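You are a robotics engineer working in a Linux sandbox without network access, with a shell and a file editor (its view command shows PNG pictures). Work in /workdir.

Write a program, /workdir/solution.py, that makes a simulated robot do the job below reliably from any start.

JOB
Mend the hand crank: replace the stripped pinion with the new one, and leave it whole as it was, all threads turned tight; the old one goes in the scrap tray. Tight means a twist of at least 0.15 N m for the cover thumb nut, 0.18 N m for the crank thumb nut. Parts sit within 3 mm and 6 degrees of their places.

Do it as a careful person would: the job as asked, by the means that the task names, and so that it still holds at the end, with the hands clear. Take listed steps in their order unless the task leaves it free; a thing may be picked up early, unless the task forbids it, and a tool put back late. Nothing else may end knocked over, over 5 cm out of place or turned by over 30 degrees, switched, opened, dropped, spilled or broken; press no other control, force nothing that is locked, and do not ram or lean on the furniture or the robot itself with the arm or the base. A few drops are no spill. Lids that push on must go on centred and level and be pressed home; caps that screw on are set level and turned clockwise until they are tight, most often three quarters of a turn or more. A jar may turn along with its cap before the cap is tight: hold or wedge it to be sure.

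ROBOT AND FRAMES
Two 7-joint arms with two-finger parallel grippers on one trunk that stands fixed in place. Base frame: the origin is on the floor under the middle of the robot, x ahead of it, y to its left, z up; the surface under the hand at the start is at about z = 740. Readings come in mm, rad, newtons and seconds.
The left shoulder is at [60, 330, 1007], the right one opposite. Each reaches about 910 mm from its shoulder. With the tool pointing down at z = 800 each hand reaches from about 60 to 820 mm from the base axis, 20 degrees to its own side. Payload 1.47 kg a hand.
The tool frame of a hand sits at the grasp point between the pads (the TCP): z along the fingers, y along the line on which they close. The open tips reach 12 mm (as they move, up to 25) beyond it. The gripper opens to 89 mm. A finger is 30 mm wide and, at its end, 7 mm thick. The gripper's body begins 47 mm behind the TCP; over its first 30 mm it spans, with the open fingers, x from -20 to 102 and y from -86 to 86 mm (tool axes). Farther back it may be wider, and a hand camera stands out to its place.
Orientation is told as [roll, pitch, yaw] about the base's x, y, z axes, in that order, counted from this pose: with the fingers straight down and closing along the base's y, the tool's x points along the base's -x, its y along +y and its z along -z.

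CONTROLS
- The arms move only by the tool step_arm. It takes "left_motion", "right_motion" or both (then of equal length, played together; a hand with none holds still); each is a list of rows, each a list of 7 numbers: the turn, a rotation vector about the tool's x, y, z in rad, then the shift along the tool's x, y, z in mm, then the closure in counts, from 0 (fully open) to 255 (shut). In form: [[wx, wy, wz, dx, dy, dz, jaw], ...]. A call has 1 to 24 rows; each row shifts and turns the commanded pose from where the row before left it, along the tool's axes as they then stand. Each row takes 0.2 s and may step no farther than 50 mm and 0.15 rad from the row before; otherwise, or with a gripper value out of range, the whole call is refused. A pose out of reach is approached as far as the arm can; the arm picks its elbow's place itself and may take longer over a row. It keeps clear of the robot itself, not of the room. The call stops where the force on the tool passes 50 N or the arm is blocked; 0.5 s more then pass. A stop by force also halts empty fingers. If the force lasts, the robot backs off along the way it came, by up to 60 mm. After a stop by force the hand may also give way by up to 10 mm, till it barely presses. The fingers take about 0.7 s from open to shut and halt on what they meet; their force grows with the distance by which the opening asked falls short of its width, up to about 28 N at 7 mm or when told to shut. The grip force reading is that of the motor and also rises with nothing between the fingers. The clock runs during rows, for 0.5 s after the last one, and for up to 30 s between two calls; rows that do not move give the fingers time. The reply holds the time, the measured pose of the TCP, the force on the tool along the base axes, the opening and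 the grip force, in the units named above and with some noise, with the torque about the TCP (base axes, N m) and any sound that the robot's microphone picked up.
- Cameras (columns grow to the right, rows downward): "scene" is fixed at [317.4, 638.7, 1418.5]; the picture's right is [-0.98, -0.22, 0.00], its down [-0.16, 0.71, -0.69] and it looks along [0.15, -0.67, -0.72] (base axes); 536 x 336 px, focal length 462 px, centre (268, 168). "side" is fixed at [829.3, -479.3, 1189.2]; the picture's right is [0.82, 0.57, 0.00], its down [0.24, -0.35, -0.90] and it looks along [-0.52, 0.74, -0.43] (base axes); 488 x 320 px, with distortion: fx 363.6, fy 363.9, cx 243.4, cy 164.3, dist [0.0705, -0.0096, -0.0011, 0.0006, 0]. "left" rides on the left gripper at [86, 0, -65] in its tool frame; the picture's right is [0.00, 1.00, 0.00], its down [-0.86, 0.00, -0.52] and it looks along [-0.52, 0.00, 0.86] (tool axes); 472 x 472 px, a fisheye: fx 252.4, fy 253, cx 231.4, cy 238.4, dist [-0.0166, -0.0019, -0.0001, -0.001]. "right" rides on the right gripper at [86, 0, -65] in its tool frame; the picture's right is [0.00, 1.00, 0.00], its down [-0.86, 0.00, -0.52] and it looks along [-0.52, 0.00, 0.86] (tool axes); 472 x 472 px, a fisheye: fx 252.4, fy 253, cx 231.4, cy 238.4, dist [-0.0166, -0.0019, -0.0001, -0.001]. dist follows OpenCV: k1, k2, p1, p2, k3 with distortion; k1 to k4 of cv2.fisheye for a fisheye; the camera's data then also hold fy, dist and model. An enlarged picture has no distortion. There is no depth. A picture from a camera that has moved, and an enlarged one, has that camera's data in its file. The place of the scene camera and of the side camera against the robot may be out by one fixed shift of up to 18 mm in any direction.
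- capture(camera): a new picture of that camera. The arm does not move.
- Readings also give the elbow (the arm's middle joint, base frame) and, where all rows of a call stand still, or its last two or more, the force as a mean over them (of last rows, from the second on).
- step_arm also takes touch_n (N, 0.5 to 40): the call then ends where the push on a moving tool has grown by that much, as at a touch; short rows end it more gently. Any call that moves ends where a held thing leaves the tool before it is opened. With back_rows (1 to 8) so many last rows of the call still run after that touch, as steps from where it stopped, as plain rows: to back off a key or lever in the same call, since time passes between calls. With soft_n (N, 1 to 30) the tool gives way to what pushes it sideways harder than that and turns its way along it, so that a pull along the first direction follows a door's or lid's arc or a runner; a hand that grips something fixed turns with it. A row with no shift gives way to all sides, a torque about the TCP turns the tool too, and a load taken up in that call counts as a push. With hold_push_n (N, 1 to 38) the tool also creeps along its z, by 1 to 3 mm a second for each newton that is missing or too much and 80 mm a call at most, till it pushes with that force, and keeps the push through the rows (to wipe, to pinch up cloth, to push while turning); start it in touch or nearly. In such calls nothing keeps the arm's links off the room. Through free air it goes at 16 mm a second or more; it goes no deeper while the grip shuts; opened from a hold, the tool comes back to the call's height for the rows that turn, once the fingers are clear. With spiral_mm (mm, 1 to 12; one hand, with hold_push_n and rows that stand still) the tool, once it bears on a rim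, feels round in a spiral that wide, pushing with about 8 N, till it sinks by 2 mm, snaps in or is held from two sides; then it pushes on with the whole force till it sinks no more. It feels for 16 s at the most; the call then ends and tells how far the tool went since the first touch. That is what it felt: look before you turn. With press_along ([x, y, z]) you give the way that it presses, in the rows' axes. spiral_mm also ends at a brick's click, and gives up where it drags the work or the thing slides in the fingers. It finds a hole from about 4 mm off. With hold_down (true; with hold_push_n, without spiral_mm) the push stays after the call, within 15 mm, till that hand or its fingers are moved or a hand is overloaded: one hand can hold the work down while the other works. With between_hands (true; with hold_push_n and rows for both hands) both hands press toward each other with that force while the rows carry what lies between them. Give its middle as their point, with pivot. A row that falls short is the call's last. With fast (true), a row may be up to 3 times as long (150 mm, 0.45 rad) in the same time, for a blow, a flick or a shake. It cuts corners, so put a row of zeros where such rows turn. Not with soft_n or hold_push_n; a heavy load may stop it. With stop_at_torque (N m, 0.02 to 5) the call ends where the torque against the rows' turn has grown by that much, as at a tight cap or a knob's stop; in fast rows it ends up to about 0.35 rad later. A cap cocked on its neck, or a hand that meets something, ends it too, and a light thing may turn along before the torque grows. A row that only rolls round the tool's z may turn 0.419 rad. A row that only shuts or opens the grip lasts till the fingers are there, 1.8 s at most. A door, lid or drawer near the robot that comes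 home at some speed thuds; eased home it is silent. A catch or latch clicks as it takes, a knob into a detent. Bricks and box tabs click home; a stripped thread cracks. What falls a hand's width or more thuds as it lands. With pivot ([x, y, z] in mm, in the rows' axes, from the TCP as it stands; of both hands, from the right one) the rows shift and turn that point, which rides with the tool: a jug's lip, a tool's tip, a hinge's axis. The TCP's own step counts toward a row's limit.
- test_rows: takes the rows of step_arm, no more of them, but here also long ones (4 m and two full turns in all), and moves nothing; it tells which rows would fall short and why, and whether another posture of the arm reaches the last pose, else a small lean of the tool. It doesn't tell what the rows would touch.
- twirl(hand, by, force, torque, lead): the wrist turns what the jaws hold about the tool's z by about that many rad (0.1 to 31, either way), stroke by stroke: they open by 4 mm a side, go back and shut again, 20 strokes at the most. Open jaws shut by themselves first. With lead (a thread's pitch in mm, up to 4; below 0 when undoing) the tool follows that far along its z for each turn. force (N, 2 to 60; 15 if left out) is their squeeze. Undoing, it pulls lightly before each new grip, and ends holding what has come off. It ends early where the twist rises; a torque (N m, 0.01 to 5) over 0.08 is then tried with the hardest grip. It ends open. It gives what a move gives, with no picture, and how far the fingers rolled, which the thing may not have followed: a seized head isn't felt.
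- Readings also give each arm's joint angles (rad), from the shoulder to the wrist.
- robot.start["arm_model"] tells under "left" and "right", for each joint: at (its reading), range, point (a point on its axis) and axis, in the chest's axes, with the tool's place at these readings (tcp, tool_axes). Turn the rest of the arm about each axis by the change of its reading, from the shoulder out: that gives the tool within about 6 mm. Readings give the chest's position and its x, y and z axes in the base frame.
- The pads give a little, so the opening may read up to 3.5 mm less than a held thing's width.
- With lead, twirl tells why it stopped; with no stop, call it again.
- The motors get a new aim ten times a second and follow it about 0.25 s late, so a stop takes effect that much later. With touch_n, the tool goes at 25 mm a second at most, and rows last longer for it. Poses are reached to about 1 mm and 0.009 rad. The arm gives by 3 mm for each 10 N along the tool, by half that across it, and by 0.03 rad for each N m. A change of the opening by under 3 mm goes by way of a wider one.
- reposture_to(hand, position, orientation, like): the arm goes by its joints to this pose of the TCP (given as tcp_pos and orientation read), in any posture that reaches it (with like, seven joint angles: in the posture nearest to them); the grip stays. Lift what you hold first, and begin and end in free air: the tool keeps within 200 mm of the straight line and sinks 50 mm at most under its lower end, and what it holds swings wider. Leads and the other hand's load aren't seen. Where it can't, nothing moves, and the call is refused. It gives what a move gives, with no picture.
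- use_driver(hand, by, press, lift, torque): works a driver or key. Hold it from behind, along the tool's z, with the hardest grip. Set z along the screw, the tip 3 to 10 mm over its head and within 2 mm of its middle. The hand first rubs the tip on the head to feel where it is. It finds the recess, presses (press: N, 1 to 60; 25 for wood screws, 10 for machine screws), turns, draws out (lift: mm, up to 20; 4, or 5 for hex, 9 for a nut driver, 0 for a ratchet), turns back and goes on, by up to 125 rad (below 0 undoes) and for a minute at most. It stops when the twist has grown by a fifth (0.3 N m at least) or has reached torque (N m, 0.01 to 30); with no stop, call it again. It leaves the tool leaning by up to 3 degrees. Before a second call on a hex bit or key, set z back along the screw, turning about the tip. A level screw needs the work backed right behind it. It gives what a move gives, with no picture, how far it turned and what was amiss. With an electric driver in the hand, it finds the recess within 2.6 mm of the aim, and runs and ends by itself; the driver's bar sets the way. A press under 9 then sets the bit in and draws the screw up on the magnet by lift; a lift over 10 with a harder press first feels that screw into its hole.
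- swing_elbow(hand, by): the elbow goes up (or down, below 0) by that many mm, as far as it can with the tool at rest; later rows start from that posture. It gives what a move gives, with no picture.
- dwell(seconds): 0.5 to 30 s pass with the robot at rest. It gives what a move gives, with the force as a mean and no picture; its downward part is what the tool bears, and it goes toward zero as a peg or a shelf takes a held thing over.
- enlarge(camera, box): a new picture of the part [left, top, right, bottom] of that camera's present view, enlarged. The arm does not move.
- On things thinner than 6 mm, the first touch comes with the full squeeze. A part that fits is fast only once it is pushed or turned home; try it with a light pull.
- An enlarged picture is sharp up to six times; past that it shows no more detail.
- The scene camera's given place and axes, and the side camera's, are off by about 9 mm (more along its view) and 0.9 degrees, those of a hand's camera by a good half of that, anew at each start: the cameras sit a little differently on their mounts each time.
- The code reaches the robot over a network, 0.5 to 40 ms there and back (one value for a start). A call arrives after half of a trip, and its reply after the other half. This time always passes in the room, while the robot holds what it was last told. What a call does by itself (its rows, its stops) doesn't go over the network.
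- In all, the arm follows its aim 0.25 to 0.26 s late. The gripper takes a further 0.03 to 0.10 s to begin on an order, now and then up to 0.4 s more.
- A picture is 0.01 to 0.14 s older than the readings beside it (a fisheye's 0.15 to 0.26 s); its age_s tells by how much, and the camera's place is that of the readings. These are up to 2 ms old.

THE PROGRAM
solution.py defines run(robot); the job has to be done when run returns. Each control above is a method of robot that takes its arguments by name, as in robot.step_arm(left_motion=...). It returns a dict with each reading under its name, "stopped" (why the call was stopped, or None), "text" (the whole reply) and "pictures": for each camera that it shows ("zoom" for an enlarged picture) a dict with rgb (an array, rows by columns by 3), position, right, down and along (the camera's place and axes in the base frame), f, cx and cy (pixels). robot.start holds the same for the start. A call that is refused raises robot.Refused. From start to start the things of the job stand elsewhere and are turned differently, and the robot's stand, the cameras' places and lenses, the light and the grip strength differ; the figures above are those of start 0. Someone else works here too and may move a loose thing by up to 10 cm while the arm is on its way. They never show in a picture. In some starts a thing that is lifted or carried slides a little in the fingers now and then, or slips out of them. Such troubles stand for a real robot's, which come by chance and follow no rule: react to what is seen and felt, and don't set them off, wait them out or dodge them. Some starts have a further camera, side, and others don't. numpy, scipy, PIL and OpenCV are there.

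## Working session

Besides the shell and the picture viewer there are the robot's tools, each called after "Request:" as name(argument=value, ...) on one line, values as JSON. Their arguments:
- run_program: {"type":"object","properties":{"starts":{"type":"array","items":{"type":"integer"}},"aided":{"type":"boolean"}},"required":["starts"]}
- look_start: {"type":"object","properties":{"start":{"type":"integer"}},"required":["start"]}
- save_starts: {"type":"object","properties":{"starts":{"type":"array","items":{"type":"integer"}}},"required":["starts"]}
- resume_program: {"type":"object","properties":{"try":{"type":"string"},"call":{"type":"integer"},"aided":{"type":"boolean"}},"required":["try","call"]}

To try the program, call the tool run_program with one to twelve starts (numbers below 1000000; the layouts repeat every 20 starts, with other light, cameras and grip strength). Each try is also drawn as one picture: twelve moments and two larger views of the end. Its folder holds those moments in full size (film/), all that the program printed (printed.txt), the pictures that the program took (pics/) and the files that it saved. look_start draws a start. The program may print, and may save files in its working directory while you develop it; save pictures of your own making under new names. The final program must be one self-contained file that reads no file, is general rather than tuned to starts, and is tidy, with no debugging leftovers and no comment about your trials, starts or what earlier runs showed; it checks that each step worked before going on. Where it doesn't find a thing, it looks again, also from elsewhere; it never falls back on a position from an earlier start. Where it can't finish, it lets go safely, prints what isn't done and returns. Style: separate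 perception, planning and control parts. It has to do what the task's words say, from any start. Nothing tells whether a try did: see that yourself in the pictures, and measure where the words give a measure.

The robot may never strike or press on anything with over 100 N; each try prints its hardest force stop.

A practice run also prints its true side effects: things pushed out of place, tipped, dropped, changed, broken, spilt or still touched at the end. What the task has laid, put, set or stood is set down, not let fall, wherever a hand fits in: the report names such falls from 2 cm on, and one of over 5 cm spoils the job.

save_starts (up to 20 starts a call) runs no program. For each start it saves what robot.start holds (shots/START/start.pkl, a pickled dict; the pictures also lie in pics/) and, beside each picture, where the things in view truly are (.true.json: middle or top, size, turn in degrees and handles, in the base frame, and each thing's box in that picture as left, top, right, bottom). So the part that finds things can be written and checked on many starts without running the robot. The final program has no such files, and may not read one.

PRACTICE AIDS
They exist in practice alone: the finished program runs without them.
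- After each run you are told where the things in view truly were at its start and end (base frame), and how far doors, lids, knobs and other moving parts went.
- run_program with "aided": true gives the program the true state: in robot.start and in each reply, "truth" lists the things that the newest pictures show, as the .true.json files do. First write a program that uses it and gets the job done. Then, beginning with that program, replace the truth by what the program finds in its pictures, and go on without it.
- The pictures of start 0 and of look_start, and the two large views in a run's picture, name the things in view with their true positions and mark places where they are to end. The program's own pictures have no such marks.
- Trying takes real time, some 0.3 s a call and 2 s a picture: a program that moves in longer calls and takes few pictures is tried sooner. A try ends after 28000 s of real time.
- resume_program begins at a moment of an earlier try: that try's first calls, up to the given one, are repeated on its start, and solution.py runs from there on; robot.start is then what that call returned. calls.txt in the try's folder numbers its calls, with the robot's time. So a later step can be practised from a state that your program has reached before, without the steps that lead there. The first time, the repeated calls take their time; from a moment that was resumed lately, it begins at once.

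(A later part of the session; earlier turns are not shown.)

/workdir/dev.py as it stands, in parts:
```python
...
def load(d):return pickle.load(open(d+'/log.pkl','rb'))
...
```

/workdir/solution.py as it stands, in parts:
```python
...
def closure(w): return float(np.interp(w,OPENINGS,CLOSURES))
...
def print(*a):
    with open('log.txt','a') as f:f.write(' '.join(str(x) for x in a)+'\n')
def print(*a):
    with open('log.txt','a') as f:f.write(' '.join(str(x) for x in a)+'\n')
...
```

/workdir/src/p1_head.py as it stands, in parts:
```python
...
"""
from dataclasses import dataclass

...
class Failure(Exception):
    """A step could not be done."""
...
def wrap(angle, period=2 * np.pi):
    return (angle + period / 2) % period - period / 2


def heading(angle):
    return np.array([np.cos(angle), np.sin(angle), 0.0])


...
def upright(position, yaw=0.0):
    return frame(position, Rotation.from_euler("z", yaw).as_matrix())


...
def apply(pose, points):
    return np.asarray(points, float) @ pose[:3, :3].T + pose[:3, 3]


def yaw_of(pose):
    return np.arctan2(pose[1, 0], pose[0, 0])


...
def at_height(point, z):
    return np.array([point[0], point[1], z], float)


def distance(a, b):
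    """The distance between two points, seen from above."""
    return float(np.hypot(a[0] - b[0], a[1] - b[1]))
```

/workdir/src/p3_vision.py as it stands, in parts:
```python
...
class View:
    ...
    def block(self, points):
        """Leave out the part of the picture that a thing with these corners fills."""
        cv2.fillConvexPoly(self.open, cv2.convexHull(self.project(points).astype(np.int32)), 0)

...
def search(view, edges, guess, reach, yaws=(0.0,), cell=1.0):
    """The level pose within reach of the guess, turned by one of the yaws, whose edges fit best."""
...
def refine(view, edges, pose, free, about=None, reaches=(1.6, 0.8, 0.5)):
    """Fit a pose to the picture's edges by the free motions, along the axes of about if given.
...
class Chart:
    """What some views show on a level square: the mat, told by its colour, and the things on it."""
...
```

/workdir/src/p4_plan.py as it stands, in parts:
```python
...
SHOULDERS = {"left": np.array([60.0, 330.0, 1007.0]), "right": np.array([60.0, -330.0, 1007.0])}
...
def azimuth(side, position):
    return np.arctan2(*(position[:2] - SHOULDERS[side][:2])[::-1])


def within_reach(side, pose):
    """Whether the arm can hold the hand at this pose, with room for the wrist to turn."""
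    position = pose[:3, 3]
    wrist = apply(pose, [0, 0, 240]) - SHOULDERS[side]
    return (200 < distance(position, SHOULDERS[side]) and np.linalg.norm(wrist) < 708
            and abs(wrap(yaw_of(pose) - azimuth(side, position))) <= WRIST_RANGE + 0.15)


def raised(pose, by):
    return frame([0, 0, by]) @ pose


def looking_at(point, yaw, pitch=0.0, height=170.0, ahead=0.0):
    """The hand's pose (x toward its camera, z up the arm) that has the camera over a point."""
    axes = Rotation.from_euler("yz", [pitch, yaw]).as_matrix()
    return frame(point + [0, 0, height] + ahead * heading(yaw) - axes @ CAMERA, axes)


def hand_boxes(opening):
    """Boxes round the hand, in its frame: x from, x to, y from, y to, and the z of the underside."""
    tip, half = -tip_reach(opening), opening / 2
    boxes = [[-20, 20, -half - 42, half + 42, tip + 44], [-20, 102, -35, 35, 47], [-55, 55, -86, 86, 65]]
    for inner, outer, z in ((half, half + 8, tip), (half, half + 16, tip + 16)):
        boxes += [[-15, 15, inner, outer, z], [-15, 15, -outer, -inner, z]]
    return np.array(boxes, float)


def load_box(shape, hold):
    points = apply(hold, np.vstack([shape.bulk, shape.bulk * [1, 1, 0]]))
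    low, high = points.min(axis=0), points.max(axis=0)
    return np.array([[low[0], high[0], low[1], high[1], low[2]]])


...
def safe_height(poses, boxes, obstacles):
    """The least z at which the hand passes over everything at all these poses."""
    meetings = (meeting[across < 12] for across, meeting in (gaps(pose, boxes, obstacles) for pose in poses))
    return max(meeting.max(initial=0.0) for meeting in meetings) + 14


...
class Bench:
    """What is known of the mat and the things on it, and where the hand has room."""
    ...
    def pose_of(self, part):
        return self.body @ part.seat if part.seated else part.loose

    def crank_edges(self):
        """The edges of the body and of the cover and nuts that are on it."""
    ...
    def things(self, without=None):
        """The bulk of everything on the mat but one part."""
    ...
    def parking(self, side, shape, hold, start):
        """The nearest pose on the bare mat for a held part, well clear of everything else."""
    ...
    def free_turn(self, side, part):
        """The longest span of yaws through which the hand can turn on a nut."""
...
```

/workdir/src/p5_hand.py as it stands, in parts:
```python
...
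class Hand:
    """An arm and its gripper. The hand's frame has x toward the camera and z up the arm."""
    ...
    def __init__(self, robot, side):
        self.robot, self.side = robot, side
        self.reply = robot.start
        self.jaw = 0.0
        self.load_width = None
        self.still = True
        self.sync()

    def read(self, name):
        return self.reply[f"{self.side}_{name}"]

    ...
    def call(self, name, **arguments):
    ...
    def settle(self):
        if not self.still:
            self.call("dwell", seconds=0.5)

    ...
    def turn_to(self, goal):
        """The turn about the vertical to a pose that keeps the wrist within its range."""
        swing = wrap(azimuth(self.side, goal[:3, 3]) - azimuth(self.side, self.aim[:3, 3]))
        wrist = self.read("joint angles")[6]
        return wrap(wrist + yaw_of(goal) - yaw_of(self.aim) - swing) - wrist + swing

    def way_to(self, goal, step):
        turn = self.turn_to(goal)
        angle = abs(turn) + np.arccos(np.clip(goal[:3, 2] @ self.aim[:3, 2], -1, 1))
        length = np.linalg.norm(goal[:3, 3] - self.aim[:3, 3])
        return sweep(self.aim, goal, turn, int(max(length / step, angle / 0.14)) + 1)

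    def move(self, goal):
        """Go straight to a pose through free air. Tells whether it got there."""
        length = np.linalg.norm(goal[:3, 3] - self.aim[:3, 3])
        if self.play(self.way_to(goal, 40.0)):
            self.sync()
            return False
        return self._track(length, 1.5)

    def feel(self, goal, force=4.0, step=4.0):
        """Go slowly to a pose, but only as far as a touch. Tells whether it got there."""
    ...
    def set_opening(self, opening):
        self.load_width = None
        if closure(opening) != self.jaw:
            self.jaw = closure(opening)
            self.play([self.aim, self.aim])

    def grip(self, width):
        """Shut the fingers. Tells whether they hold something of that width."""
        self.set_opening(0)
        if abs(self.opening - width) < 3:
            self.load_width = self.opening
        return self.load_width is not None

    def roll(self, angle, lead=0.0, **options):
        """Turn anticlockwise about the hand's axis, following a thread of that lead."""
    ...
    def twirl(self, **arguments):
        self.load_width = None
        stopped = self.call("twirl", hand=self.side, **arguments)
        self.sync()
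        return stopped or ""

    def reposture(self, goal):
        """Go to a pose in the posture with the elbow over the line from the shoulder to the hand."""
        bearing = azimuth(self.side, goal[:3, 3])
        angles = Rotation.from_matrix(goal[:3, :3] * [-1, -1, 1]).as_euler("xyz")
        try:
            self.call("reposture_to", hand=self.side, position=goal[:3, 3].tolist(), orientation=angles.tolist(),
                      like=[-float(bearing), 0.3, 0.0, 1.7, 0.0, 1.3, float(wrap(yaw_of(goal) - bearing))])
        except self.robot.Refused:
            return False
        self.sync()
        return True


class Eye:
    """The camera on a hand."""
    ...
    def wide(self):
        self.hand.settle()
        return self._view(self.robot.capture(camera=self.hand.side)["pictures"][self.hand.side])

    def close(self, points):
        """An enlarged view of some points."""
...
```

```bash
cd /workdir && python3 - <<'E'
s=open('src/p5_hand.py').read()
s=s.replace('''        self.reply = robot.start
''','''        self.sense = 1 if side == "left" else -1
        self.reply = robot.start
''')
s=s.replace('wrist = self.read("joint angles")[6]','wrist = self.sense * self.read("joint angles")[6]')
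s=s.replace('''                      like=[-float(bearing), 0.3, 0.0, 1.7, 0.0, 1.3, float(wrap(yaw_of(goal) - bearing))])''',
'''                      like=[-self.sense * bearing, 0.3, 0.0, 1.7, 0.0, 1.3, self.sense * wrist])''')
s=s.replace('''        bearing = azimuth(self.side, goal[:3, 3])
''','''        bearing = float(azimuth(self.side, goal[:3, 3]))
        wrist = float(wrap(yaw_of(goal) - bearing))
''')
s=s.replace('''        stopped = self.call("twirl", hand=self.side, **arguments)
''','''        stopped = self.call("twirl", hand=self.side, **arguments)
        self.jaw = closure(self.opening)
''')
open('src/p5_hand.py','w').write(s)
s=open('src/p4_plan.py').read()
s=s.replace('tip + 44]','tip + 48]')
open('src/p4_plan.py','w').write(s)
E
cat > src/p6_work.py <<'E'


def cube(middle, half, height):
    """The corners of a box that stands on a point."""
    return middle + np.array([[x, y, z] for x in (-half, half) for y in (-half, half) for z in (0, height)])


def extent(shape, pose, margin):
    """Points round a part, a margin away from it."""
    points = np.vstack([shape.bulk, shape.bulk * [1, 1, 0]])
    return np.vstack([apply(pose, points) + margin * heading(angle) for angle in np.arange(4) * np.pi / 2])


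class Worker:
    """An arm at the bench: it finds parts, takes them and puts them where they belong."""

    def __init__(self, robot, side, bench):
        self.side, self.bench = side, bench
        self.hand = Hand(robot, side)
        self.eye = Eye(robot, self.hand)
        self.part = self.hold = None

    # ------------------------------------------------------------ getting about

    @property
    def yaw(self):
        return yaw_of(self.hand.aim)

    def travel(self, goal):
        """Go over everything to a pose, or to as little above it as is safe."""
        hand, obstacles = self.hand, self.bench.obstacles()
        boxes = hand_boxes(hand.opening)
        if self.part:
            boxes = np.vstack([boxes, load_box(self.part.shape, self.hold)])
        goal = raised(goal, max(safe_height([goal], boxes, obstacles) - goal[2, 3], 0))
        height = safe_height(hand.way_to(goal, 12.0), boxes, obstacles)
        stations = [raised(pose, height - pose[2, 3]) for pose in (hand.aim, goal) if pose[2, 3] < height - 2]
        for station in stations + [goal]:
            if not (hand.move(station) or hand.move(station)):
                raise Failure("the arm can't get to where it is needed")

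    def viewpoint(self, point, yaw, height):
        """A pose in reach, turned as little as may be from that yaw, with the camera over a point."""
        options = [looking_at(point, yaw + turn, height=height, ahead=-back)
                   for back in (0, 50) for turn in (0, 0.4, -0.4, 0.8, -0.8, 1.4, -1.4, 2.2, -2.2, np.pi)]
        for option in options:
            if within_reach(self.side, raised(option, 30)):
                return option
        raise Failure("the arm can't get to where it is needed")

    def retreat(self, by=30.0):
        self.hand.move(raised(self.hand.aim, by))

    # ------------------------------------------------------------ looking

    def see(self, points=None):
        """A view, enlarged on some points if given, without what the hand's load hides."""
        view = self.eye.wide() if points is None else self.eye.close(points)
        if self.part:
            view.block(extent(self.part.shape, view.hand @ self.hold, 3))
        return view

    def survey(self):
        """Two views from high up that take in the whole mat."""
        bench, views = self.bench, []
        middle = (bench.low + bench.high) / 2
        for aside in sorted((-170, 170), key=lambda y: abs(middle[1] + y - self.hand.aim[1, 3])):
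            self.travel(self.viewpoint(at_height(middle + [50, aside], bench.floor), 0.0, 320))
            views.append(self.see())
        return views

    def chart(self, views):
        bench = self.bench
        return Chart(views, at_height((bench.low + bench.high) / 2, bench.floor + 6), 480, bench.colour)

    def find_crank(self, views):
        """Where the crank roughly stands, by its edges within the large patches on the mat."""
        bench = self.bench
        for blob in self.chart(views).things(bench.low + 6, bench.high - 6)[:3]:
            if blob.area < 6000:
                break
            middle = at_height(blob.points.mean(axis=0), bench.floor)
            self.travel(self.viewpoint(middle, 0.0, 280))
            view = self.see(cube(middle, 115, 60))
            edges = bench.crank_edges()
            pose, score = search(view, edges, upright(middle), 60, np.radians(np.arange(0, 360, 4)), cell=2.0)
            if score > 0.3:
                bench.body = pose
                return
        raise Failure("the crank is not to be seen")

    def calibrate(self):
        """Find the camera's mounting error and the mat's height from views all round the crank."""
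        bench, views, poses = self.bench, [], []
        edges, middle = bench.crank_edges(), apply(bench.body, [18, 0, 50])
        bearing = azimuth(self.side, middle)
        for turn, pitch, ahead in ((1.5, 0, 0), (0.7, 0.3, 70), (0, -0.45, 0), (-0.7, 0, 60), (-1.5, 0, 0)):
            self.travel(looking_at(middle, bearing + turn, pitch, 175 - 55 * pitch, ahead))
            view = self.see(cube(middle - [0, 0, 25], 62, 45))
            pose = max((search(view, edges, raised(bench.body, dz), 18, np.radians([-4, -2, 0, 2, 4]))
                        for dz in (-8, 0, 8)), key=lambda found: found[1])[0]
            pose = refine(view, edges, pose, (X, Y, Z, YAW), reaches=(2.0, 1.2))[0]
            pose, share = refine(view, edges, pose, range(6))
            if share > 0.45:
                views.append(view)
                poses.append(pose)
        if len(views) < 4:
            raise Failure("the crank is not to be made out")
        mount, pose, share = calibrate(views, poses, edges)
        if share < 0.5:
            raise Failure("the views of the crank don't agree")
        self.eye.mount, bench.body, bench.floor = mount, pose, pose[2, 3]

    def measure_crank(self, yaw):
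        """Look down on the crank to learn exactly where it stands."""
        bench = self.bench
        for _ in range(3):
            edges, middle = bench.crank_edges(), apply(bench.body, [22, 0, 16])
            self.travel(self.viewpoint(middle, yaw, 190))
            view = self.see(cube(middle, 62, 45))
            guess = search(view, edges, bench.body, 14, np.radians(np.arange(-9, 10, 1.5)))[0]
            pose, share = max((refine(view, edges, start, (X, Y, YAW)) for start in (bench.body, guess)),
                              key=lambda found: found[1])
            if share > 0.4:
                bench.body = pose
                return
            self.find_crank(self.survey())
        raise Failure("the crank is not to be made out")

    def spot(self, shape, guess, reach, turn):
        """The pose of a part that lies near a guess, if it is seen there."""
        view = self.see(extent(shape, guess, reach + 3))
        turn, step = min(turn, shape.period / 2), 1.2 / shape.radius / (3 if shape is PINION else 1)
        yaws = np.arange(-(turn // step), turn // step + 1) * step
        pose = search(view, shape.edges, guess, reach, yaws, cell=0.5 if shape.radius < 20 else 1.0)[0]
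        pose, share = refine(view, shape.edges, pose, (X, Y, YAW) if shape.period else (X, Y))
        return pose if share > 0.3 else None

    def strays(self, part):
        """Places on the mat where something lies that is none of the other things, nearest first."""
        bench = self.bench
        blobs = self.chart(self.survey()).things(bench.low + 6, bench.high - 6)
        others = cKDTree(bench.things(without=part)[:, :2])
        blobs = [blob for blob in blobs if blob.area > 120
                 and np.mean(others.query(blob.points[:, :2])[0] > 14) > 0.4]
        blobs.sort(key=lambda blob: distance(blob.pose[:3, 3], part.loose[:3, 3]))
        return [upright(at_height(blob.points.mean(axis=0), bench.floor)) for blob in blobs]

    def find(self, part):
        """Look at a loose part from above; search the mat for it if it is not where it was."""
        def guesses():
            yield part.loose, 10, 0.2
            for _ in range(2):
                for place in self.strays(part)[:4]:
                    yield place, 8 + 0.4 * part.shape.radius, np.pi

        for guess, reach, turn in guesses():
            yaw = yaw_of(self.bench.grasp(self.side, part, part.shape.width + 12, self.yaw))
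            self.travel(self.viewpoint(guess[:3, 3], yaw, 140 + part.shape.radius))
            pose = self.spot(part.shape, guess, reach, turn)
            if pose is not None:
                part.loose = pose
                return
        raise Failure(f"the {part.name} is not to be found")

    def check_hold(self):
        """See how the part now sits in the fingers."""
        shape = self.part.shape
        view = self.eye.close(extent(shape, self.hand.pose @ self.hold, 5))
        free = (X, Y, Z, PITCH, YAW) if shape.period else (X, Y, Z, PITCH)
        pose, share = refine(view, shape.edges, view.hand @ self.hold, free, view.hand, (2.5, 1.2, 0.6, 0.4))
        hold = np.linalg.inv(view.hand) @ pose
        return hold, share

    # ------------------------------------------------------------ taking

    def reach_for(self, part, yaw):
        """Bring the open fingers round a part, and see that it is between them."""
        bench, hand, opening = self.bench, self.hand, part.shape.width + 11
        for _ in range(5):
            if part.seated:
                self.measure_crank(yaw)
            else:
                self.find(part)
            grasp = bench.grasp(self.side, part, opening, yaw)
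            hand.set_opening(opening)
            self.travel(grasp)
            if hand.feel(raised(grasp, 8), step=8.0) and hand.feel(grasp):
                pose = self.spot(part.shape, bench.pose_of(part), 3, 0.06)
                if pose is not None or DEV:
                    return bench.pose_of(part)
            self.retreat()
        raise Failure(f"the fingers don't get round the {part.name}")

    def take(self, part):
        """Take up a part that is loose or lies free on its seat."""
        hand, shape = self.hand, part.shape
        for _ in range(4):
            pose = self.reach_for(part, yaw_of(self.bench.body) if part.seated else self.yaw)
            if hand.grip(shape.width):
                seen = self.spot(shape, pose, 3, 0.15)
                self.lift(part, pose if seen is None or DEV else seen)
                return
            hand.set_opening(shape.width + 11)
            self.retreat()
        raise Failure(f"the {part.name} can't be gripped")

    def lift(self, part, pose):
        rise = part.shape.entry + 3 if part.seated else 10
        self.part, self.hold, part.held = part, np.linalg.inv(self.hand.pose) @ pose, True
        if not self.hand.feel(raised(self.hand.aim, rise), force=15, step=8.0):
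            raise Failure(f"the {part.name} is stuck")

    def spin(self, shape, total, span, turned=0.0):
        """Turn a nut anticlockwise by so much, in long strokes; the hand starts so far into its span."""
        hand, sense, left = self.hand, np.sign(total), abs(total)
        while left > 0.5:
            if not hand.grip(shape.width):
                raise Failure("the fingers miss the nut")
            stroke = min(span - turned, left)
            guard = {"stop_at_torque": 0.15} if sense < 0 else {}
            stopped = hand.roll(sense * stroke, shape.lead, **guard)
            hand.set_opening(shape.width + 7)
            if stopped:
                return
            left -= stroke
            resume = 0.0 if left > 0.5 else span / 2
            hand.roll(sense * (resume - turned - stroke))
            turned = resume

    def unscrew(self, part):
        """Turn a nut off its thread and take it."""
        hand, shape = self.hand, part.shape
        low, high = self.bench.free_turn(self.side, part)
        self.reach_for(part, low)
        self.spin(shape, shape.thread - 3, high - low, wrap(self.yaw - low))
        for _ in range(4):
            if "come off" in hand.twirl(by=-31, lead=-shape.lead, force=25) and hand.grip(shape.width):
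                hand.settle()
                self.lift(part, hand.pose @ np.linalg.inv(shape.grip))
                return
        raise Failure(f"the {part.name} doesn't come off")

    # ------------------------------------------------------------ putting

    def let_go(self, loose):
        """Open the fingers and go up; the part stays at that pose, or on its seat."""
        self.hand.set_opening(self.part.shape.width + 9)
        self.part.loose, self.part.held = loose, False
        self.part = self.hold = None
        self.retreat()

    def set_down(self, pose):
        """Stand the held part at a pose. Tells whether it met its footing there."""
        goal = pose @ np.linalg.inv(self.hold)
        self.travel(goal)
        self.check_hold()
        if self.hand.feel(raised(goal, 8), step=8.0) and not self.hand.feel(raised(goal, -5), 3.0, 1.5):
            self.let_go(pose)
            return True
        self.retreat()
        return False

    def park(self):
        """Put the held part down on the mat."""
        for _ in range(3):
            if self.set_down(self.bench.parking(self.side, self.part.shape, self.hold, self.hand.aim)):
                return
        raise Failure(f"the {self.part.name} can't be put down")

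    def find_tray(self):
        bench = self.bench
        middle = at_height(bench.tray[:3, 3], bench.floor + TRAY_SIZE[2])
        self.travel(self.viewpoint(middle, azimuth(self.side, middle), 190))
        trays = Chart([self.see()], middle, 200, bench.colour).trays(bench.low, bench.high)
        trays = trays or self.chart(self.survey()).trays(bench.low, bench.high)
        if not trays:
            raise Failure("the scrap tray is not to be found")
        bench.tray = raised(trays[0].pose, bench.floor - trays[0].pose[2, 3])

    def scrap(self):
        """Put the held part in the scrap tray."""
        bench = self.bench
        for _ in range(4):
            self.find_tray()
            options = [bench.tray @ upright([x, 0, TRAY_FLOOR], turn)
                       for x in (0, 18, -18) for turn in (np.pi / 2, -np.pi / 2)]
            pose = max(options, key=lambda option: within_reach(self.side, raised(option, 70)))
            if self.set_down(pose):
                return
        raise Failure("the part can't be put in the tray")

    def slide_on(self, yaw, depth):
        """Slide the held part so far on to its axle or pin, with the hand at that yaw if the part is round."""
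        bench, hand, part = self.bench, self.hand, self.part
        for _ in range(4):
            self.measure_crank(yaw)
            seat = bench.body @ part.seat
            if not part.shape.period:
                seat = upright(seat[:3, 3], yaw + yaw_of(self.hold))
            mouth = raised(seat @ np.linalg.inv(self.hold), part.shape.entry)
            self.travel(mouth)
            self.check_hold()
            if all(hand.feel(raised(mouth, rise), step=step) for rise, step in ((8, 8.0), (4, 2.0), (2, 2.0))):
                hand.feel(raised(mouth, -depth - 3), 5.0, 1.0)
                if mouth[2, 3] - hand.pose[2, 3] > depth - 1.5:
                    return
            hand.feel(raised(mouth, 10), force=15)
        raise Failure(f"the {part.name} doesn't go on")

    def fit(self, part):
        """Take a loose part and put it on its seat."""
        self.take(part)
        self.slide_on(yaw_of(self.bench.body), part.shape.entry)
        self.let_go(None)

    def screw_on(self, part):
        """Take a loose nut, set it on its thread and turn it tight."""
        hand, shape = self.hand, part.shape
        self.take(part)
        low, high = self.bench.free_turn(self.side, part)
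        self.slide_on(high, 3.3)
        part.loose, part.held = None, False
        self.part = self.hold = None
        self.spin(shape, 2 - shape.thread, high - low)
        for _ in range(3):
            if "" != hand.twirl(by=31, lead=shape.lead, force=25, torque=shape.torque):
                break
        self.retreat()


class Job:
    """The steps of the repair, in their order."""

    def __init__(self, robot):
        self.bench = bench = Bench()
        self.left, self.right = Worker(robot, "left", bench), Worker(robot, "right", bench)

    def steps(self):
        bench, left = self.bench, self.left
        return [("finding the things", self.look_round),
                *((f"taking off the {part.name}", partial(self.take_off, part))
                  for part in (bench.crank_nut, bench.crank_arm, *bench.cover_nuts, bench.cover)),
                ("scrapping the stripped pinion", self.scrap),
                *((f"putting on the {part.name}", partial(left.screw_on if part.shape.lead else left.fit, part))
                  for part in (bench.new_pinion, bench.cover, *bench.cover_nuts, bench.crank_arm, bench.crank_nut)),
                ("checking the crank", self.inspect)]

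    def look_round(self):
        bench, left, hand = self.bench, self.left, self.right.hand
        rest = at_height(SHOULDERS["right"] + 330 * heading(-0.7), max(hand.pose[2, 3], 1060))
        hand.move(upright(rest, yaw_of(hand.pose) - 0.7 - azimuth("right", hand.pose[:3, 3])))
        bench.low, bench.high = np.array([350.0, -260.0]), np.array([670.0, 540.0])
        left.hand.reposture(upright([470, 310, 1010]))
        views = []
        for _ in range(2):
            views += left.survey()
            chart = left.chart(views)
            bench.colour, (bench.low, bench.high) = chart.colour, chart.mat()
        left.find_crank(views)
        left.calibrate()
        for view in views:
            view.mount = left.eye.mount
        chart = left.chart(views)
        bench.low, bench.high = chart.mat()
        trays = Chart(views[-2:], raised(bench.body, TRAY_SIZE[2])[:3, 3], 560, bench.colour).trays(bench.low, bench.high)
        crank = cKDTree(apply(bench.body, BODY_BULK)[:, :2])
        small = [blob for blob in chart.things(bench.low + 6, bench.high - 6)
                 if blob.area < 1500 and crank.query(blob.pose[:2, 3])[0] > 15]
        if not trays or not small:
            raise Failure("the scrap tray or the new pinion is not to be seen")
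        bench.tray = raised(trays[0].pose, bench.floor - trays[0].pose[2, 3])
        small.sort(key=lambda blob: abs(blob.size - 25).sum())
        bench.new_pinion.loose = upright(at_height(small[0].pose[:3, 3], bench.floor))
        bench.clutter = np.vstack([bench.clutter] + [blob.points[::3] + [0, 0, 16] for blob in small[1:]])

    def take_off(self, part):
        (self.left.unscrew if part.shape.lead else self.left.take)(part)
        self.left.park()

    def scrap(self):
        self.left.take(self.bench.old_pinion)
        self.left.scrap()

    def inspect(self):
        self.left.measure_crank(yaw_of(self.bench.body))


def run(robot):
    job = Job(robot)
    steps = job.steps()
    for done, (name, step) in enumerate(steps):
        try:
            step()
        except Failure as failure:
            print(f"Stopped: {failure}. Not done: {'; '.join(name for name, _ in steps[done:])}.")
            return
E
sed -i 's/^from dataclasses import dataclass/from dataclasses import dataclass\nfrom functools import partial/' src/p1_head.py
cat > hooks.py <<'E'

# ---- development hooks
import pickle as _pk, time as _tm, os as _os, json as _js, traceback as _tb, sys as _sys
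DEV=True
CFG=_js.load(open('/workdir/cfg.json'))
np.set_printoptions(precision=2,suppress=True,linewidth=200)
_S=dict(calls=0,t=0,depth=0,views=0,truth={},stack=[])
def log(*a):
    with open('log.txt','a') as f:f.write('%6.1f #%d '%(_S['t'],_S['calls'])+' '*_S['depth']+' '.join(str(x) for x in a)+'\n')
def P(p):
    if p is None:return 'None'
    e=np.degrees(Rotation.from_matrix(p[:3,:3]).as_euler('xyz'))
    return '(%.1f %.1f %.1f | %.1f %.1f %.1f)'%(*p[:3,3],*e)
def _fmt(x):
    if isinstance(x,np.ndarray) and x.shape==(4,4):return P(x)
    if isinstance(x,Part):return x.name
    if isinstance(x,Shape):return [k for k,v in globals().items() if v is x][0]
    if isinstance(x,(float,np.floating)):return '%.2f'%x
    if isinstance(x,(tuple,list)):return '['+' '.join(_fmt(y) for y in x[:5])+']'
    if isinstance(x,View):return 'v%d'%x.id
    if isinstance(x,(Edges,Worker,Job,Hand,Bench,Chart)):return ''
    if isinstance(x,np.ndarray) and x.size>6:return ''
    return str(x)[:100]
class _Proxy:
    def __init__(s,r):s._r=r;s.start=r.start;s.Refused=r.Refused
    def __getattr__(s,name):
        f=getattr(s._r,name)
        def g(**k):
            _S['calls']+=1;r=f(**k);_S['t']=r.get('time_s',_S['t'])
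            for t in r.get('truth') or []:_S['truth'][t['name']]=t
            _S['last_truth']=r.get('truth') or _S.get('last_truth')
            if name not in('capture','enlarge','dwell','test_rows'):
                h=k.get('hand') or ('left' if 'left_motion' in k else 'right');m=k.get(h+'_motion')
                o={a:b for a,b in k.items() if 'motion' not in a and a not in('hand','like','position','orientation')}
                snd=[l for l in r['text'].split('\n') if ':' not in l[:24] or l.startswith(('sound','heard','micro'))]
                log('.',h[0],name if not m else 'rows%d'%len(m),o or '',r[h+'_tcp_pos'],r[h+'_orientation'],'F',r[h+'_ft_force'],'Tz',r[h+'_wrist_torque'][2],'w',r[h+'_grip_width'],'j',np.round(np.array(r[h+'_joint angles'])[[0,1,2,6]],2),('STOP '+r['stopped']) if r['stopped'] else '',' '.join(snd)[:300] if not r['stopped'] or name=='twirl' else '')
            return r
        return g
def _trace(owner,name,before=True):
    f=owner[name] if isinstance(owner,dict) else getattr(owner,name)
    def g(*a,**k):
        args=' '.join(x for x in map(_fmt,a) if x)
        if before:log('>',name,args)
        _S['depth']+=1;_S['stack'].append(name+(':'+a[1].name if len(a)>1 and isinstance(a[1],Part) else ''))
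        try:r=f(*a,**k)
        except Failure as e:log('!!',name,type(e).__name__,e);raise
        finally:_S['depth']-=1;_S['stack'].pop()
        if r is not None:log('<',name,'' if before else args,'=',_fmt(r))
        return r
    if isinstance(owner,dict):owner[name]=g
    else:setattr(owner,name,g)
for _n,_f in list(vars(Worker).items()):
    if callable(_f) and not _n.startswith('_') and _n not in('see','chart','viewpoint','retreat','travel'):_trace(Worker,_n)
for _n in('refine','search','calibrate'):_trace(globals(),_n,False)
for _n in('parking','free_turn','grasp'):_trace(Bench,_n,False)
_view0=Eye._view
def _view(s,pic):
    v=_view0(s,pic);_S['views']+=1;v.id=_S['views'];w=[x for x in(_S['job'].left,_S['job'].right) if x.eye is s][0];b=w.bench
    d=dict(pic);d['rgb']=cv2.imencode('.jpg',np.asarray(pic['rgb']),[1,97,cv2.IMWRITE_JPEG_SAMPLING_FACTOR,cv2.IMWRITE_JPEG_SAMPLING_FACTOR_444])[1]
    with open('views.pkl','ab') as f:_pk.dump(dict(id=v.id,picture=d,mount=s.mount,hand=v.hand,opening=v.opening,stack=list(_S['stack']),step=_S.get('step'),body=b.body,floor=b.floor,hold=w.hold,part=w.part and w.part.name,loose=[p.loose for p in b.parts],truth=_S.get('last_truth'),colour=b.colour,low=b.low,high=b.high),f)
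    return v
Eye._view=_view
def _state(job):
    b=job.bench
    return dict(bench={k:v for k,v in vars(b).items() if not isinstance(v,(Part,list))},parts=[{k:v for k,v in vars(p).items() if k!='shape'} for p in b.parts],
        workers=[({k:v for k,v in vars(w.hand).items() if k not in('robot','reply')},{k:v for k,v in w.hand.reply.items() if k!='pictures'},{k:v for k,v in vars(w.eye).items() if k not in('robot','hand')}) for w in(job.left,job.right)],calls=_S['calls'],views=_S['views'])
_steps0=Job.steps
def _steps(job):
    _S['job']=job;out=[]
    for i,(n,f) in enumerate(_steps0(job)):
        def g(i=i,n=n,f=f):
            _S['step']=i;log('=====',i,n,'cpu %.0f'%_tm.process_time());_pk.dump(_state(job),open('ck%d.pkl'%i,'wb'));f()
        out.append((n,g))
    return out[_S.get('first',0):CFG.get('last',99)]
Job.steps=_steps
_init0=Job.__init__
def _init(job,robot):
    ck=None
    if 'left' not in robot.start.get('pictures',{}) or robot.start.get('time_s',1)>0:
        for d,i in CFG.get('resume',[]):
            c=_pk.load(open('/workdir/runs/%s/ck%d.pkl'%(d,i),'rb'))
            if _os.getcwd().endswith('_'+d.split('_')[1]):ck=c;_S['first']=i
        robot.start=dict(ck['workers'][0][1],pictures={'left':ck['workers'][0][2]['lens'],'right':ck['workers'][1][2]['lens']})
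    _init0(job,robot)
    if ck:
        vars(job.bench).update(ck['bench']);_S['calls']=ck['calls'];_S['views']=ck['views']
        for p,d in zip(job.bench.parts,ck['parts']):vars(p).update(d)
        for w,(h,r,e) in zip((job.left,job.right),ck['workers']):vars(w.hand).update(h);w.hand.reply=r;vars(w.eye).update(e)
Job.__init__=_init
_run0=run
def run(robot):
    try:_run0(_Proxy(robot))
    except Exception:log('CRASH',_tb.format_exc());print(_tb.format_exc()[-600:])
    log('END cpu %.0f'%_tm.process_time())
E
cat > build.sh <<'E'
#!/bin/bash
cd /workdir; cat src/p*.py > solution.py; [ "$1" = final ] || cat hooks.py >> solution.py; python3 -c "import solution" && wc -l solution.py
E
chmod +x build.sh; echo '{"last":1}' > cfg.json; ./build.sh
```

```text
1328 solution.py
```

Request:
run_program(starts=[1,4,19], aided=true)

```text
start 1: the program ran to its end; ended at 47 s after 32 calls; force stops 0; side effects: none; picture: runs/016_start1/film.png
truly, at the start (base frame, mm): hand crank body middle [344.0, 102.0, 796.0], turned -74.0 degrees; new pinion middle [527.0, 5.0, 760.0], turned -40.0 degrees; gear cover middle [348.0, 91.0, 793.0], turned -74.0 degrees; crank arm middle [337.0, 127.0, 843.0], turned -74.0 degrees; cover thumb nut middle [317.0, 47.0, 806.0], turned -74.0 degrees; cover thumb nut middle [396.0, 70.0, 806.0], turned -74.0 degrees; crank thumb nut middle [344.0, 103.0, 835.0], turned -74.0 degrees; scrap top [370.0, -106.0, 756.0], turned -86.0 degrees; scrap tray middle [370.0, -106.0, 763.0], turned -86.0 degrees; hand crank board middle [425.0, 90.0, 755.0], turned -90.0 degrees; hand crank leaflet middle [727.0, 93.0, 873.0], turned -98.0 degrees; blue shorts middle [596.0, -445.0, 771.0]
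truly, at the end (base frame, mm): hand crank body middle [344.0, 102.0, 796.0], turned -74.0 degrees; new pinion middle [527.0, 5.0, 760.0], turned -40.0 degrees; gear cover middle [348.0, 91.0, 793.0], turned -74.0 degrees; crank arm middle [337.0, 127.0, 843.0], turned -74.0 degrees; cover thumb nut middle [317.0, 47.0, 806.0], turned -74.0 degrees; cover thumb nut middle [396.0, 70.0, 806.0], turned -74.0 degrees; crank thumb nut middle [344.0, 103.0, 835.0], turned -74.0 degrees; scrap top [370.0, -106.0, 756.0], turned -86.0 degrees; hand crank board middle [425.0, 90.0, 755.0], turned -90.0 degrees; scrap tray middle [370.0, -106.0, 763.0], turned -86.0 degrees; folded blue shorts middle [370.0, -622.0, 763.0], turned -90.0 degrees; folded blue shorts middle [356.0, -630.0, 747.0], turned -91.0 degrees; hand crank leaflet middle [727.0, 93.0, 873.0], turned -98.0 degrees; blue shorts middle [596.0, -445.0, 771.0]; grey mending basket middle [610.0, -444.0, 770.0], turned -90.0 degrees

start 4: the program ran to its end; ended at 46 s after 32 calls; force stops 0; side effects: none; picture: runs/016_start4/film.png
truly, at the start (base frame, mm): hand crank body middle [642.0, 98.0, 796.0], turned -76.0 degrees; new pinion middle [657.0, -46.0, 760.0], turned 118.0 degrees; gear cover middle [645.0, 87.0, 793.0], turned -76.0 degrees; crank arm middle [636.0, 123.0, 843.0], turned -76.0 degrees; cover thumb nut middle [613.0, 44.0, 806.0], turned -76.0 degrees; cover thumb nut middle [693.0, 64.0, 806.0], turned -76.0 degrees; crank thumb nut middle [642.0, 99.0, 835.0], turned -76.0 degrees; scrap top [469.0, -93.0, 756.0], turned 180.0 degrees; scrap tray middle [469.0, -93.0, 763.0], turned 180.0 degrees; hand crank board middle [575.0, 140.0, 755.0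], turned -90.0 degrees; hand crank leaflet middle [859.0, 126.0, 873.0], turned -94.0 degrees
truly, at the end (base frame, mm): hand crank body middle [642.0, 98.0, 796.0], turned -76.0 degrees; new pinion middle [657.0, -46.0, 760.0], turned 118.0 degrees; gear cover middle [645.0, 87.0, 793.0], turned -76.0 degrees; crank arm middle [636.0, 123.0, 843.0], turned -76.0 degrees; cover thumb nut middle [613.0, 44.0, 806.0], turned -76.0 degrees; cover thumb nut middle [693.0, 64.0, 806.0], turned -76.0 degrees; crank thumb nut middle [642.0, 99.0, 835.0], turned -76.0 degrees; scrap top [469.0, -93.0, 756.0], turned 180.0 degrees; hand crank leaflet middle [859.0, 126.0, 873.0], turned -94.0 degrees; hand crank board middle [575.0, 140.0, 755.0], turned -90.0 degrees; folded blue shorts middle [520.0, -572.0, 763.0], turned -90.0 degrees; scrap tray middle [469.0, -93.0, 763.0], turned 180.0 degrees; folded blue shorts middle [506.0, -580.0, 747.0], turned -91.0 degrees

start 19: the program ran to its end; ended at 47 s after 32 calls; force stops 0; side effects: none; picture: runs/016_start19/film.png
truly, at the start (base frame, mm): hand crank body middle [560.0, -7.0, 796.0], turned -94.0 degrees; new pinion middle [607.0, 179.0, 760.0], turned -179.0 degrees; gear cover middle [559.0, -19.0, 793.0], turned -94.0 degrees; crank arm middle [562.0, 19.0, 843.0], turned -94.0 degrees; cover thumb nut middle [516.0, -49.0, 806.0], turned -94.0 degrees; cover thumb nut middle [598.0, -55.0, 806.0], turned -94.0 degrees; crank thumb nut middle [560.0, -6.0, 835.0], turned -94.0 degrees; scrap top [503.0, -203.0, 756.0], turned 180.0 degrees; scrap tray middle [503.0, -203.0, 763.0], turned 180.0 degrees; hand crank board middle [575.0, 40.0, 755.0], turned -90.0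 degrees
truly, at the end (base frame, mm): hand crank body middle [560.0, -7.0, 796.0], turned -94.0 degrees; new pinion middle [607.0, 179.0, 760.0], turned -179.0 degrees; gear cover middle [559.0, -19.0, 793.0], turned -94.0 degrees; crank arm middle [562.0, 19.0, 843.0], turned -94.0 degrees; cover thumb nut middle [516.0, -49.0, 806.0], turned -94.0 degrees; cover thumb nut middle [598.0, -55.0, 806.0], turned -94.0 degrees; crank thumb nut middle [560.0, -6.0, 835.0], turned -94.0 degrees; scrap top [503.0, -203.0, 756.0], turned 180.0 degrees; hand crank board middle [575.0, 40.0, 755.0], turned -90.0 degrees; hand crank leaflet middle [865.0, 69.0, 873.0], turned -92.0 degrees; scrap tray middle [503.0, -203.0, 763.0], turned 180.0 degrees; folded blue shorts middle [520.0, -672.0, 763.0], turned -90.0 degrees; folded blue shorts middle [506.0, -680.0, 747.0], turned -91.0 degrees
```

```bash
cd /workdir && wc -l src/*; cut -c1-220 runs/016_start19/log.txt; grep -h "calibrate\|END" runs/016*/log.txt | cut -c1-200
```

```text
   63 src/p1_head.py
  149 src/p2_model.py
  294 src/p3_vision.py
  156 src/p4_plan.py
  175 src/p5_hand.py
  397 src/p6_work.py
 1234 total
   0.0 #0 ===== 0 finding the things cpu 1
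   3.4 #1 . r rows10  [314.2, -542.3, 1082.4] [0.0, -0.004, -1.082] F [0.9, -0.7, 0.1] Tz 0.02 w 88.8 j [ 0.68 -0.97 -0.8  -2.05]  right joints allow a turn about the tool's z of: [5.934, -1.745]
   7.0 #2 . l reposture_to  [469.8, 310.8, 1009.6] [0.003, -0.004, -3.138] F [0.7, 0.0, -0.2] Tz -0.04 w 88.6 j [ 0.05 -0.22 -0.01  0.05]  
   7.0 #2 > survey 
   7.8 #3  . l rows1  [473.9, 309.9, 1007.8] [-0.002, 0.004, 3.136] F [0.0, 0.0, 0.2] Tz 0.02 w 88.6 j [ 0.06 -0.21 -0.    0.04]  left joints allow a turn about the tool's z of: [3.142, -3.142]
  11.2 #6  . l rows9  [474.6, -31.6, 1007.3] [-0.003, 0.004, 3.136] F [-1.2, -0.8, 0.0] Tz 0.01 w 88.6 j [0.41 0.27 0.36 0.78]  left joints allow a turn about the tool's z of: [4.363, -2.269]
  12.2 #8 < survey  = [v1 v2]
  12.2 #8 > survey 
  14.6 #9  . l rows3  [531.0, -121.8, 1008.3] [0.002, 0.0, -3.14] F [-0.5, -0.6, 0.7] Tz 0.02 w 88.6 j [0.59 0.73 0.34 0.86]  left joints allow a turn about the tool's z of: [4.014, -2.269]
  18.8 #12  . l rows9  [530.1, 218.6, 1008.8] [0.0, 0.0, -3.142] F [-0.5, 0.0, 0.0] Tz -0.03 w 88.6 j [0.06 0.02 0.18 0.24]  left joints allow a turn about the tool's z of: [3.142, -2.793]
  19.9 #14 < survey  = [v3 v4]
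  19.9 #14 > find_crank [v1 v2 v3 v4]
  23.4 #15  . l rows7  [468.6, -20.4, 965.0] [-0.002, 0.0, -3.138] F [0.7, 0.1, 0.1] Tz -0.03 w 88.6 j [0.36 0.25 0.39 0.78]  left joints allow a turn about the tool's z of: [4.363, -2.269]
  24.4 #17  < search v5 (556.1 -20.0 751.0 | 0.0 0.0 0.0) 60 = [(560.1 -6.0 751.0 | 0.0 0.0 -96.0) 0.62]
  24.4 #17 > calibrate 
  28.1 #18  . l rows7  [504.1, -92.0, 911.7] [0.004, 0.002, -2.255] F [0.5, -0.2, 0.1] Tz -0.01 w 88.6 j [0.57 0.54 0.25 1.73]  left joints allow a turn about the tool's z of: [5.236, -1.396]
  29.2 #20  < search v6 (560.1 -6.0 743.0 | 0.0 0.0 -96.0) 18 [-0.07 -0.03  0.    0.03  0.07] = [(559.1 -8.0 743.0 | 0.0 0.0 -94.0) 0.51]
  29.2 #20  < search v6 (560.1 -6.0 751.0 | 0.0 0.0 -96.0) 18 [-0.07 -0.03  0.    0.03  0.07] = [(559.1 -7.0 751.0 | 0.0 0.0 -94.0) 0.73]
  29.2 #20  < search v6 (560.1 -6.0 759.0 | 0.0 0.0 -96.0) 18 [-0.07 -0.03  0.    0.03  0.07] = [(559.1 -7.0 759.0 | 0.0 0.0 -94.0) 0.48]
  29.2 #20  < refine v6 (559.1 -7.0 751.0 | 0.0 0.0 -94.0) [0 1 2 5] = [(559.1 -7.1 751.2 | 0.0 0.0 -94.3) 0.74]
  29.2 #20  < refine v6 (559.1 -7.1 751.2 | 0.0 0.0 -94.3) range(0, 6) = [(558.6 -6.8 751.4 | -0.8 0.4 -94.4) 0.80]
  32.6 #21  . l rows8  [528.4, -26.7, 922.8] [-0.003, -0.298, -3.058] F [-0.5, 0.5, 0.3] Tz -0.03 w 88.6 j [0.32 0.69 0.4  0.76]  left joints allow a turn about the tool's z of: [4.189, -2.443]
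  33.7 #23  < search v7 (560.1 -6.0 743.0 | 0.0 0.0 -96.0) 18 [-0.07 -0.03  0.    0.03  0.07] = [(558.1 -8.0 743.0 | 0.0 0.0 -96.0) 0.40]
  33.7 #23  < search v7 (560.1 -6.0 751.0 | 0.0 0.0 -96.0) 18 [-0.07 -0.03  0.    0.03  0.07] = [(559.1 -6.0 751.0 | 0.0 0.0 -94.0) 0.60]
  33.7 #23  < search v7 (560.1 -6.0 759.0 | 0.0 0.0 -96.0) 18 [-0.07 -0.03  0.    0.03  0.07] = [(564.1 -4.0 759.0 | 0.0 0.0 -94.0) 0.42]
  33.7 #23  < refine v7 (559.1 -6.0 751.0 | 0.0 0.0 -94.0) [0 1 2 5] = [(559.8 -5.9 751.7 | 0.0 0.0 -94.6) 0.68]
  33.7 #23  < refine v7 (559.8 -5.9 751.7 | 0.0 0.0 -94.6) range(0, 6) = [(559.6 -5.5 751.7 | -0.2 0.5 -94.6) 0.70]
  37.6 #24  . l rows11  [518.9, 5.2, 904.9] [-0.003, 0.452, 2.526] F [0.3, 0.4, -0.3] Tz 0.01 w 88.6 j [0.09 0.17 0.51 0.18]  left joints allow a turn about the tool's z of: [3.84, -3.142]
  38.7 #26  < search v8 (560.1 -6.0 743.0 | 0.0 0.0 -96.0) 18 [-0.07 -0.03  0.    0.03  0.07] = [(560.1 -5.0 743.0 | 0.0 0.0 -94.0) 0.62]
  38.7 #26  < search v8 (560.1 -6.0 751.0 | 0.0 0.0 -96.0) 18 [-0.07 -0.03  0.    0.03  0.07] = [(560.1 -5.0 751.0 | 0.0 0.0 -94.0) 0.74]
  38.7 #26  < search v8 (560.1 -6.0 759.0 | 0.0 0.0 -96.0) 18 [-0.07 -0.03  0.    0.03  0.07] = [(560.1 -5.0 759.0 | 0.0 0.0 -94.0) 0.53]
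  38.7 #26  < refine v8 (560.1 -5.0 751.0 | 0.0 0.0 -94.0) [0 1 2 5] = [(560.1 -4.9 750.8 | 0.0 0.0 -94.1) 0.82]
  38.7 #26  < refine v8 (560.1 -4.9 750.8 | 0.0 0.0 -94.1) range(0, 6) = [(560.3 -4.4 751.0 | 0.3 0.6 -94.0) 0.90]
  42.2 #27  . l rows9  [551.2, 2.0, 912.3] [0.003, 0.0, 1.825] F [0.0, 0.5, -0.1] Tz 0.0 w 88.6 j [ 0.12  0.52  0.59 -0.54]  left joints allow a turn about the tool's z of: [2.793, -3.84]
  43.3 #29  < search v9 (560.1 -6.0 743.0 | 0.0 0.0 -96.0) 18 [-0.07 -0.03  0.    0.03  0.07] = [(561.1 -4.0 743.0 | 0.0 0.0 -94.0) 0.50]
  43.3 #29  < search v9 (560.1 -6.0 751.0 | 0.0 0.0 -96.0) 18 [-0.07 -0.03  0.    0.03  0.07] = [(561.1 -5.0 751.0 | 0.0 0.0 -94.0) 0.71]
  43.3 #29  < search v9 (560.1 -6.0 759.0 | 0.0 0.0 -96.0) 18 [-0.07 -0.03  0.    0.03  0.07] = [(562.1 -8.0 759.0 | 0.0 0.0 -94.0) 0.49]
  43.3 #29  < refine v9 (561.1 -5.0 751.0 | 0.0 0.0 -94.0) [0 1 2 5] = [(561.6 -5.6 751.5 | 0.0 0.0 -94.4) 0.81]
  43.3 #29  < refine v9 (561.6 -5.6 751.5 | 0.0 0.0 -94.4) range(0, 6) = [(562.0 -5.5 751.4 | 0.6 0.1 -94.4) 0.85]
  46.1 #30  . l rows6  [602.5, 49.8, 912.1] [0.0, 0.0, 1.024] F [-0.2, 0.4, 0.8] Tz -0.01 w 88.6 j [-0.03  0.62  0.68 -1.4 ]  left joints allow a turn about the tool's z of: [1.92, -4.712]
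  47.1 #32  < search v10 (560.1 -6.0 743.0 | 0.0 0.0 -96.0) 18 [-0.07 -0.03  0.    0.03  0.07] = [(561.1 -7.0 743.0 | 0.0 0.0 -94.0) 0.53]
  47.1 #32  < search v10 (560.1 -6.0 751.0 | 0.0 0.0 -96.0) 18 [-0.07 -0.03  0.    0.03  0.07] = [(561.1 -6.0 751.0 | 0.0 0.0 -94.0) 0.72]
  47.1 #32  < search v10 (560.1 -6.0 759.0 | 0.0 0.0 -96.0) 18 [-0.07 -0.03  0.    0.03  0.07] = [(562.1 -6.0 759.0 | 0.0 0.0 -94.0) 0.49]
  47.1 #32  < refine v10 (561.1 -6.0 751.0 | 0.0 0.0 -94.0) [0 1 2 5] = [(561.7 -6.6 751.5 | 0.0 0.0 -94.4) 0.87]
  47.1 #32  < refine v10 (561.7 -6.6 751.5 | 0.0 0.0 -94.4) range(0, 6) = [(562.0 -6.7 751.5 | 0.4 -0.2 -94.4) 0.91]
  47.1 #32  < calibrate [v6 v7 v8 v9 v10] [(558.6 -6.8 751.4 | -0.8 0.4 -94.4) (559.6 -5.5 751.7 | -0.2 0.5 -94.6) (560.3 -4.4 751.0 | 0.3 0.6 -94.0) (562.0 -5.5 751.4 | 0.6 0.1 -94.4) (562.0 -6.7 751.5 | 0.4 -0.2 -94.4)
  47.1 #32 END cpu 12
  23.7 #17 > calibrate 
  47.2 #32  < calibrate [v6 v7 v8 v9 v10] [(345.1 106.6 751.6 | -0.8 0.4 -73.6) (347.9 104.4 750.3 | -0.3 0.5 -73.9) (345.6 102.4 753.3 | -0.1 0.5 -73.5) (345.6 99.9 751.9 | 0.5 0.1 -73.6) (343.3 100.
  47.2 #32 END cpu 13
  24.4 #17 > calibrate 
  47.1 #32  < calibrate [v6 v7 v8 v9 v10] [(558.6 -6.8 751.4 | -0.8 0.4 -94.4) (559.6 -5.5 751.7 | -0.2 0.5 -94.6) (560.3 -4.4 751.0 | 0.3 0.6 -94.0) (562.0 -5.5 751.4 | 0.6 0.1 -94.4) (562.0 -6.7 751
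  47.1 #32 END cpu 12
  21.7 #17 > calibrate 
  46.1 #32  < calibrate [v6 v7 v8 v9 v10] [(645.3 103.2 757.3 | -0.2 0.4 -75.8) (649.9 99.5 755.2 | 0.5 0.2 -75.9) (643.4 96.0 758.4 | 0.2 -0.1 -75.7) (643.3 92.0 756.9 | 0.3 -0.8 -75.9) (638.0 92.9 7
  46.1 #32 END cpu 13
```

```bash
cd /workdir && python3 - <<'E'
s=open('hooks.py').read()
s=s.replace("""if ':' not in l[:24] or l.startswith(('sound','heard','micro'))]""","""if (':' not in l[:24] or l.startswith(('sound','heard','micro'))) and 'joints allow' not in l]""")
s=s.replace("""log('<',name,'' if before else args,'=',_fmt(r))""","""log('<',name,'' if before else args[:50],'=',_fmt(r))""")
open('hooks.py','w').write(s)
E
echo '{}' > cfg.json; ./build.sh
```

```text
1328 solution.py
```

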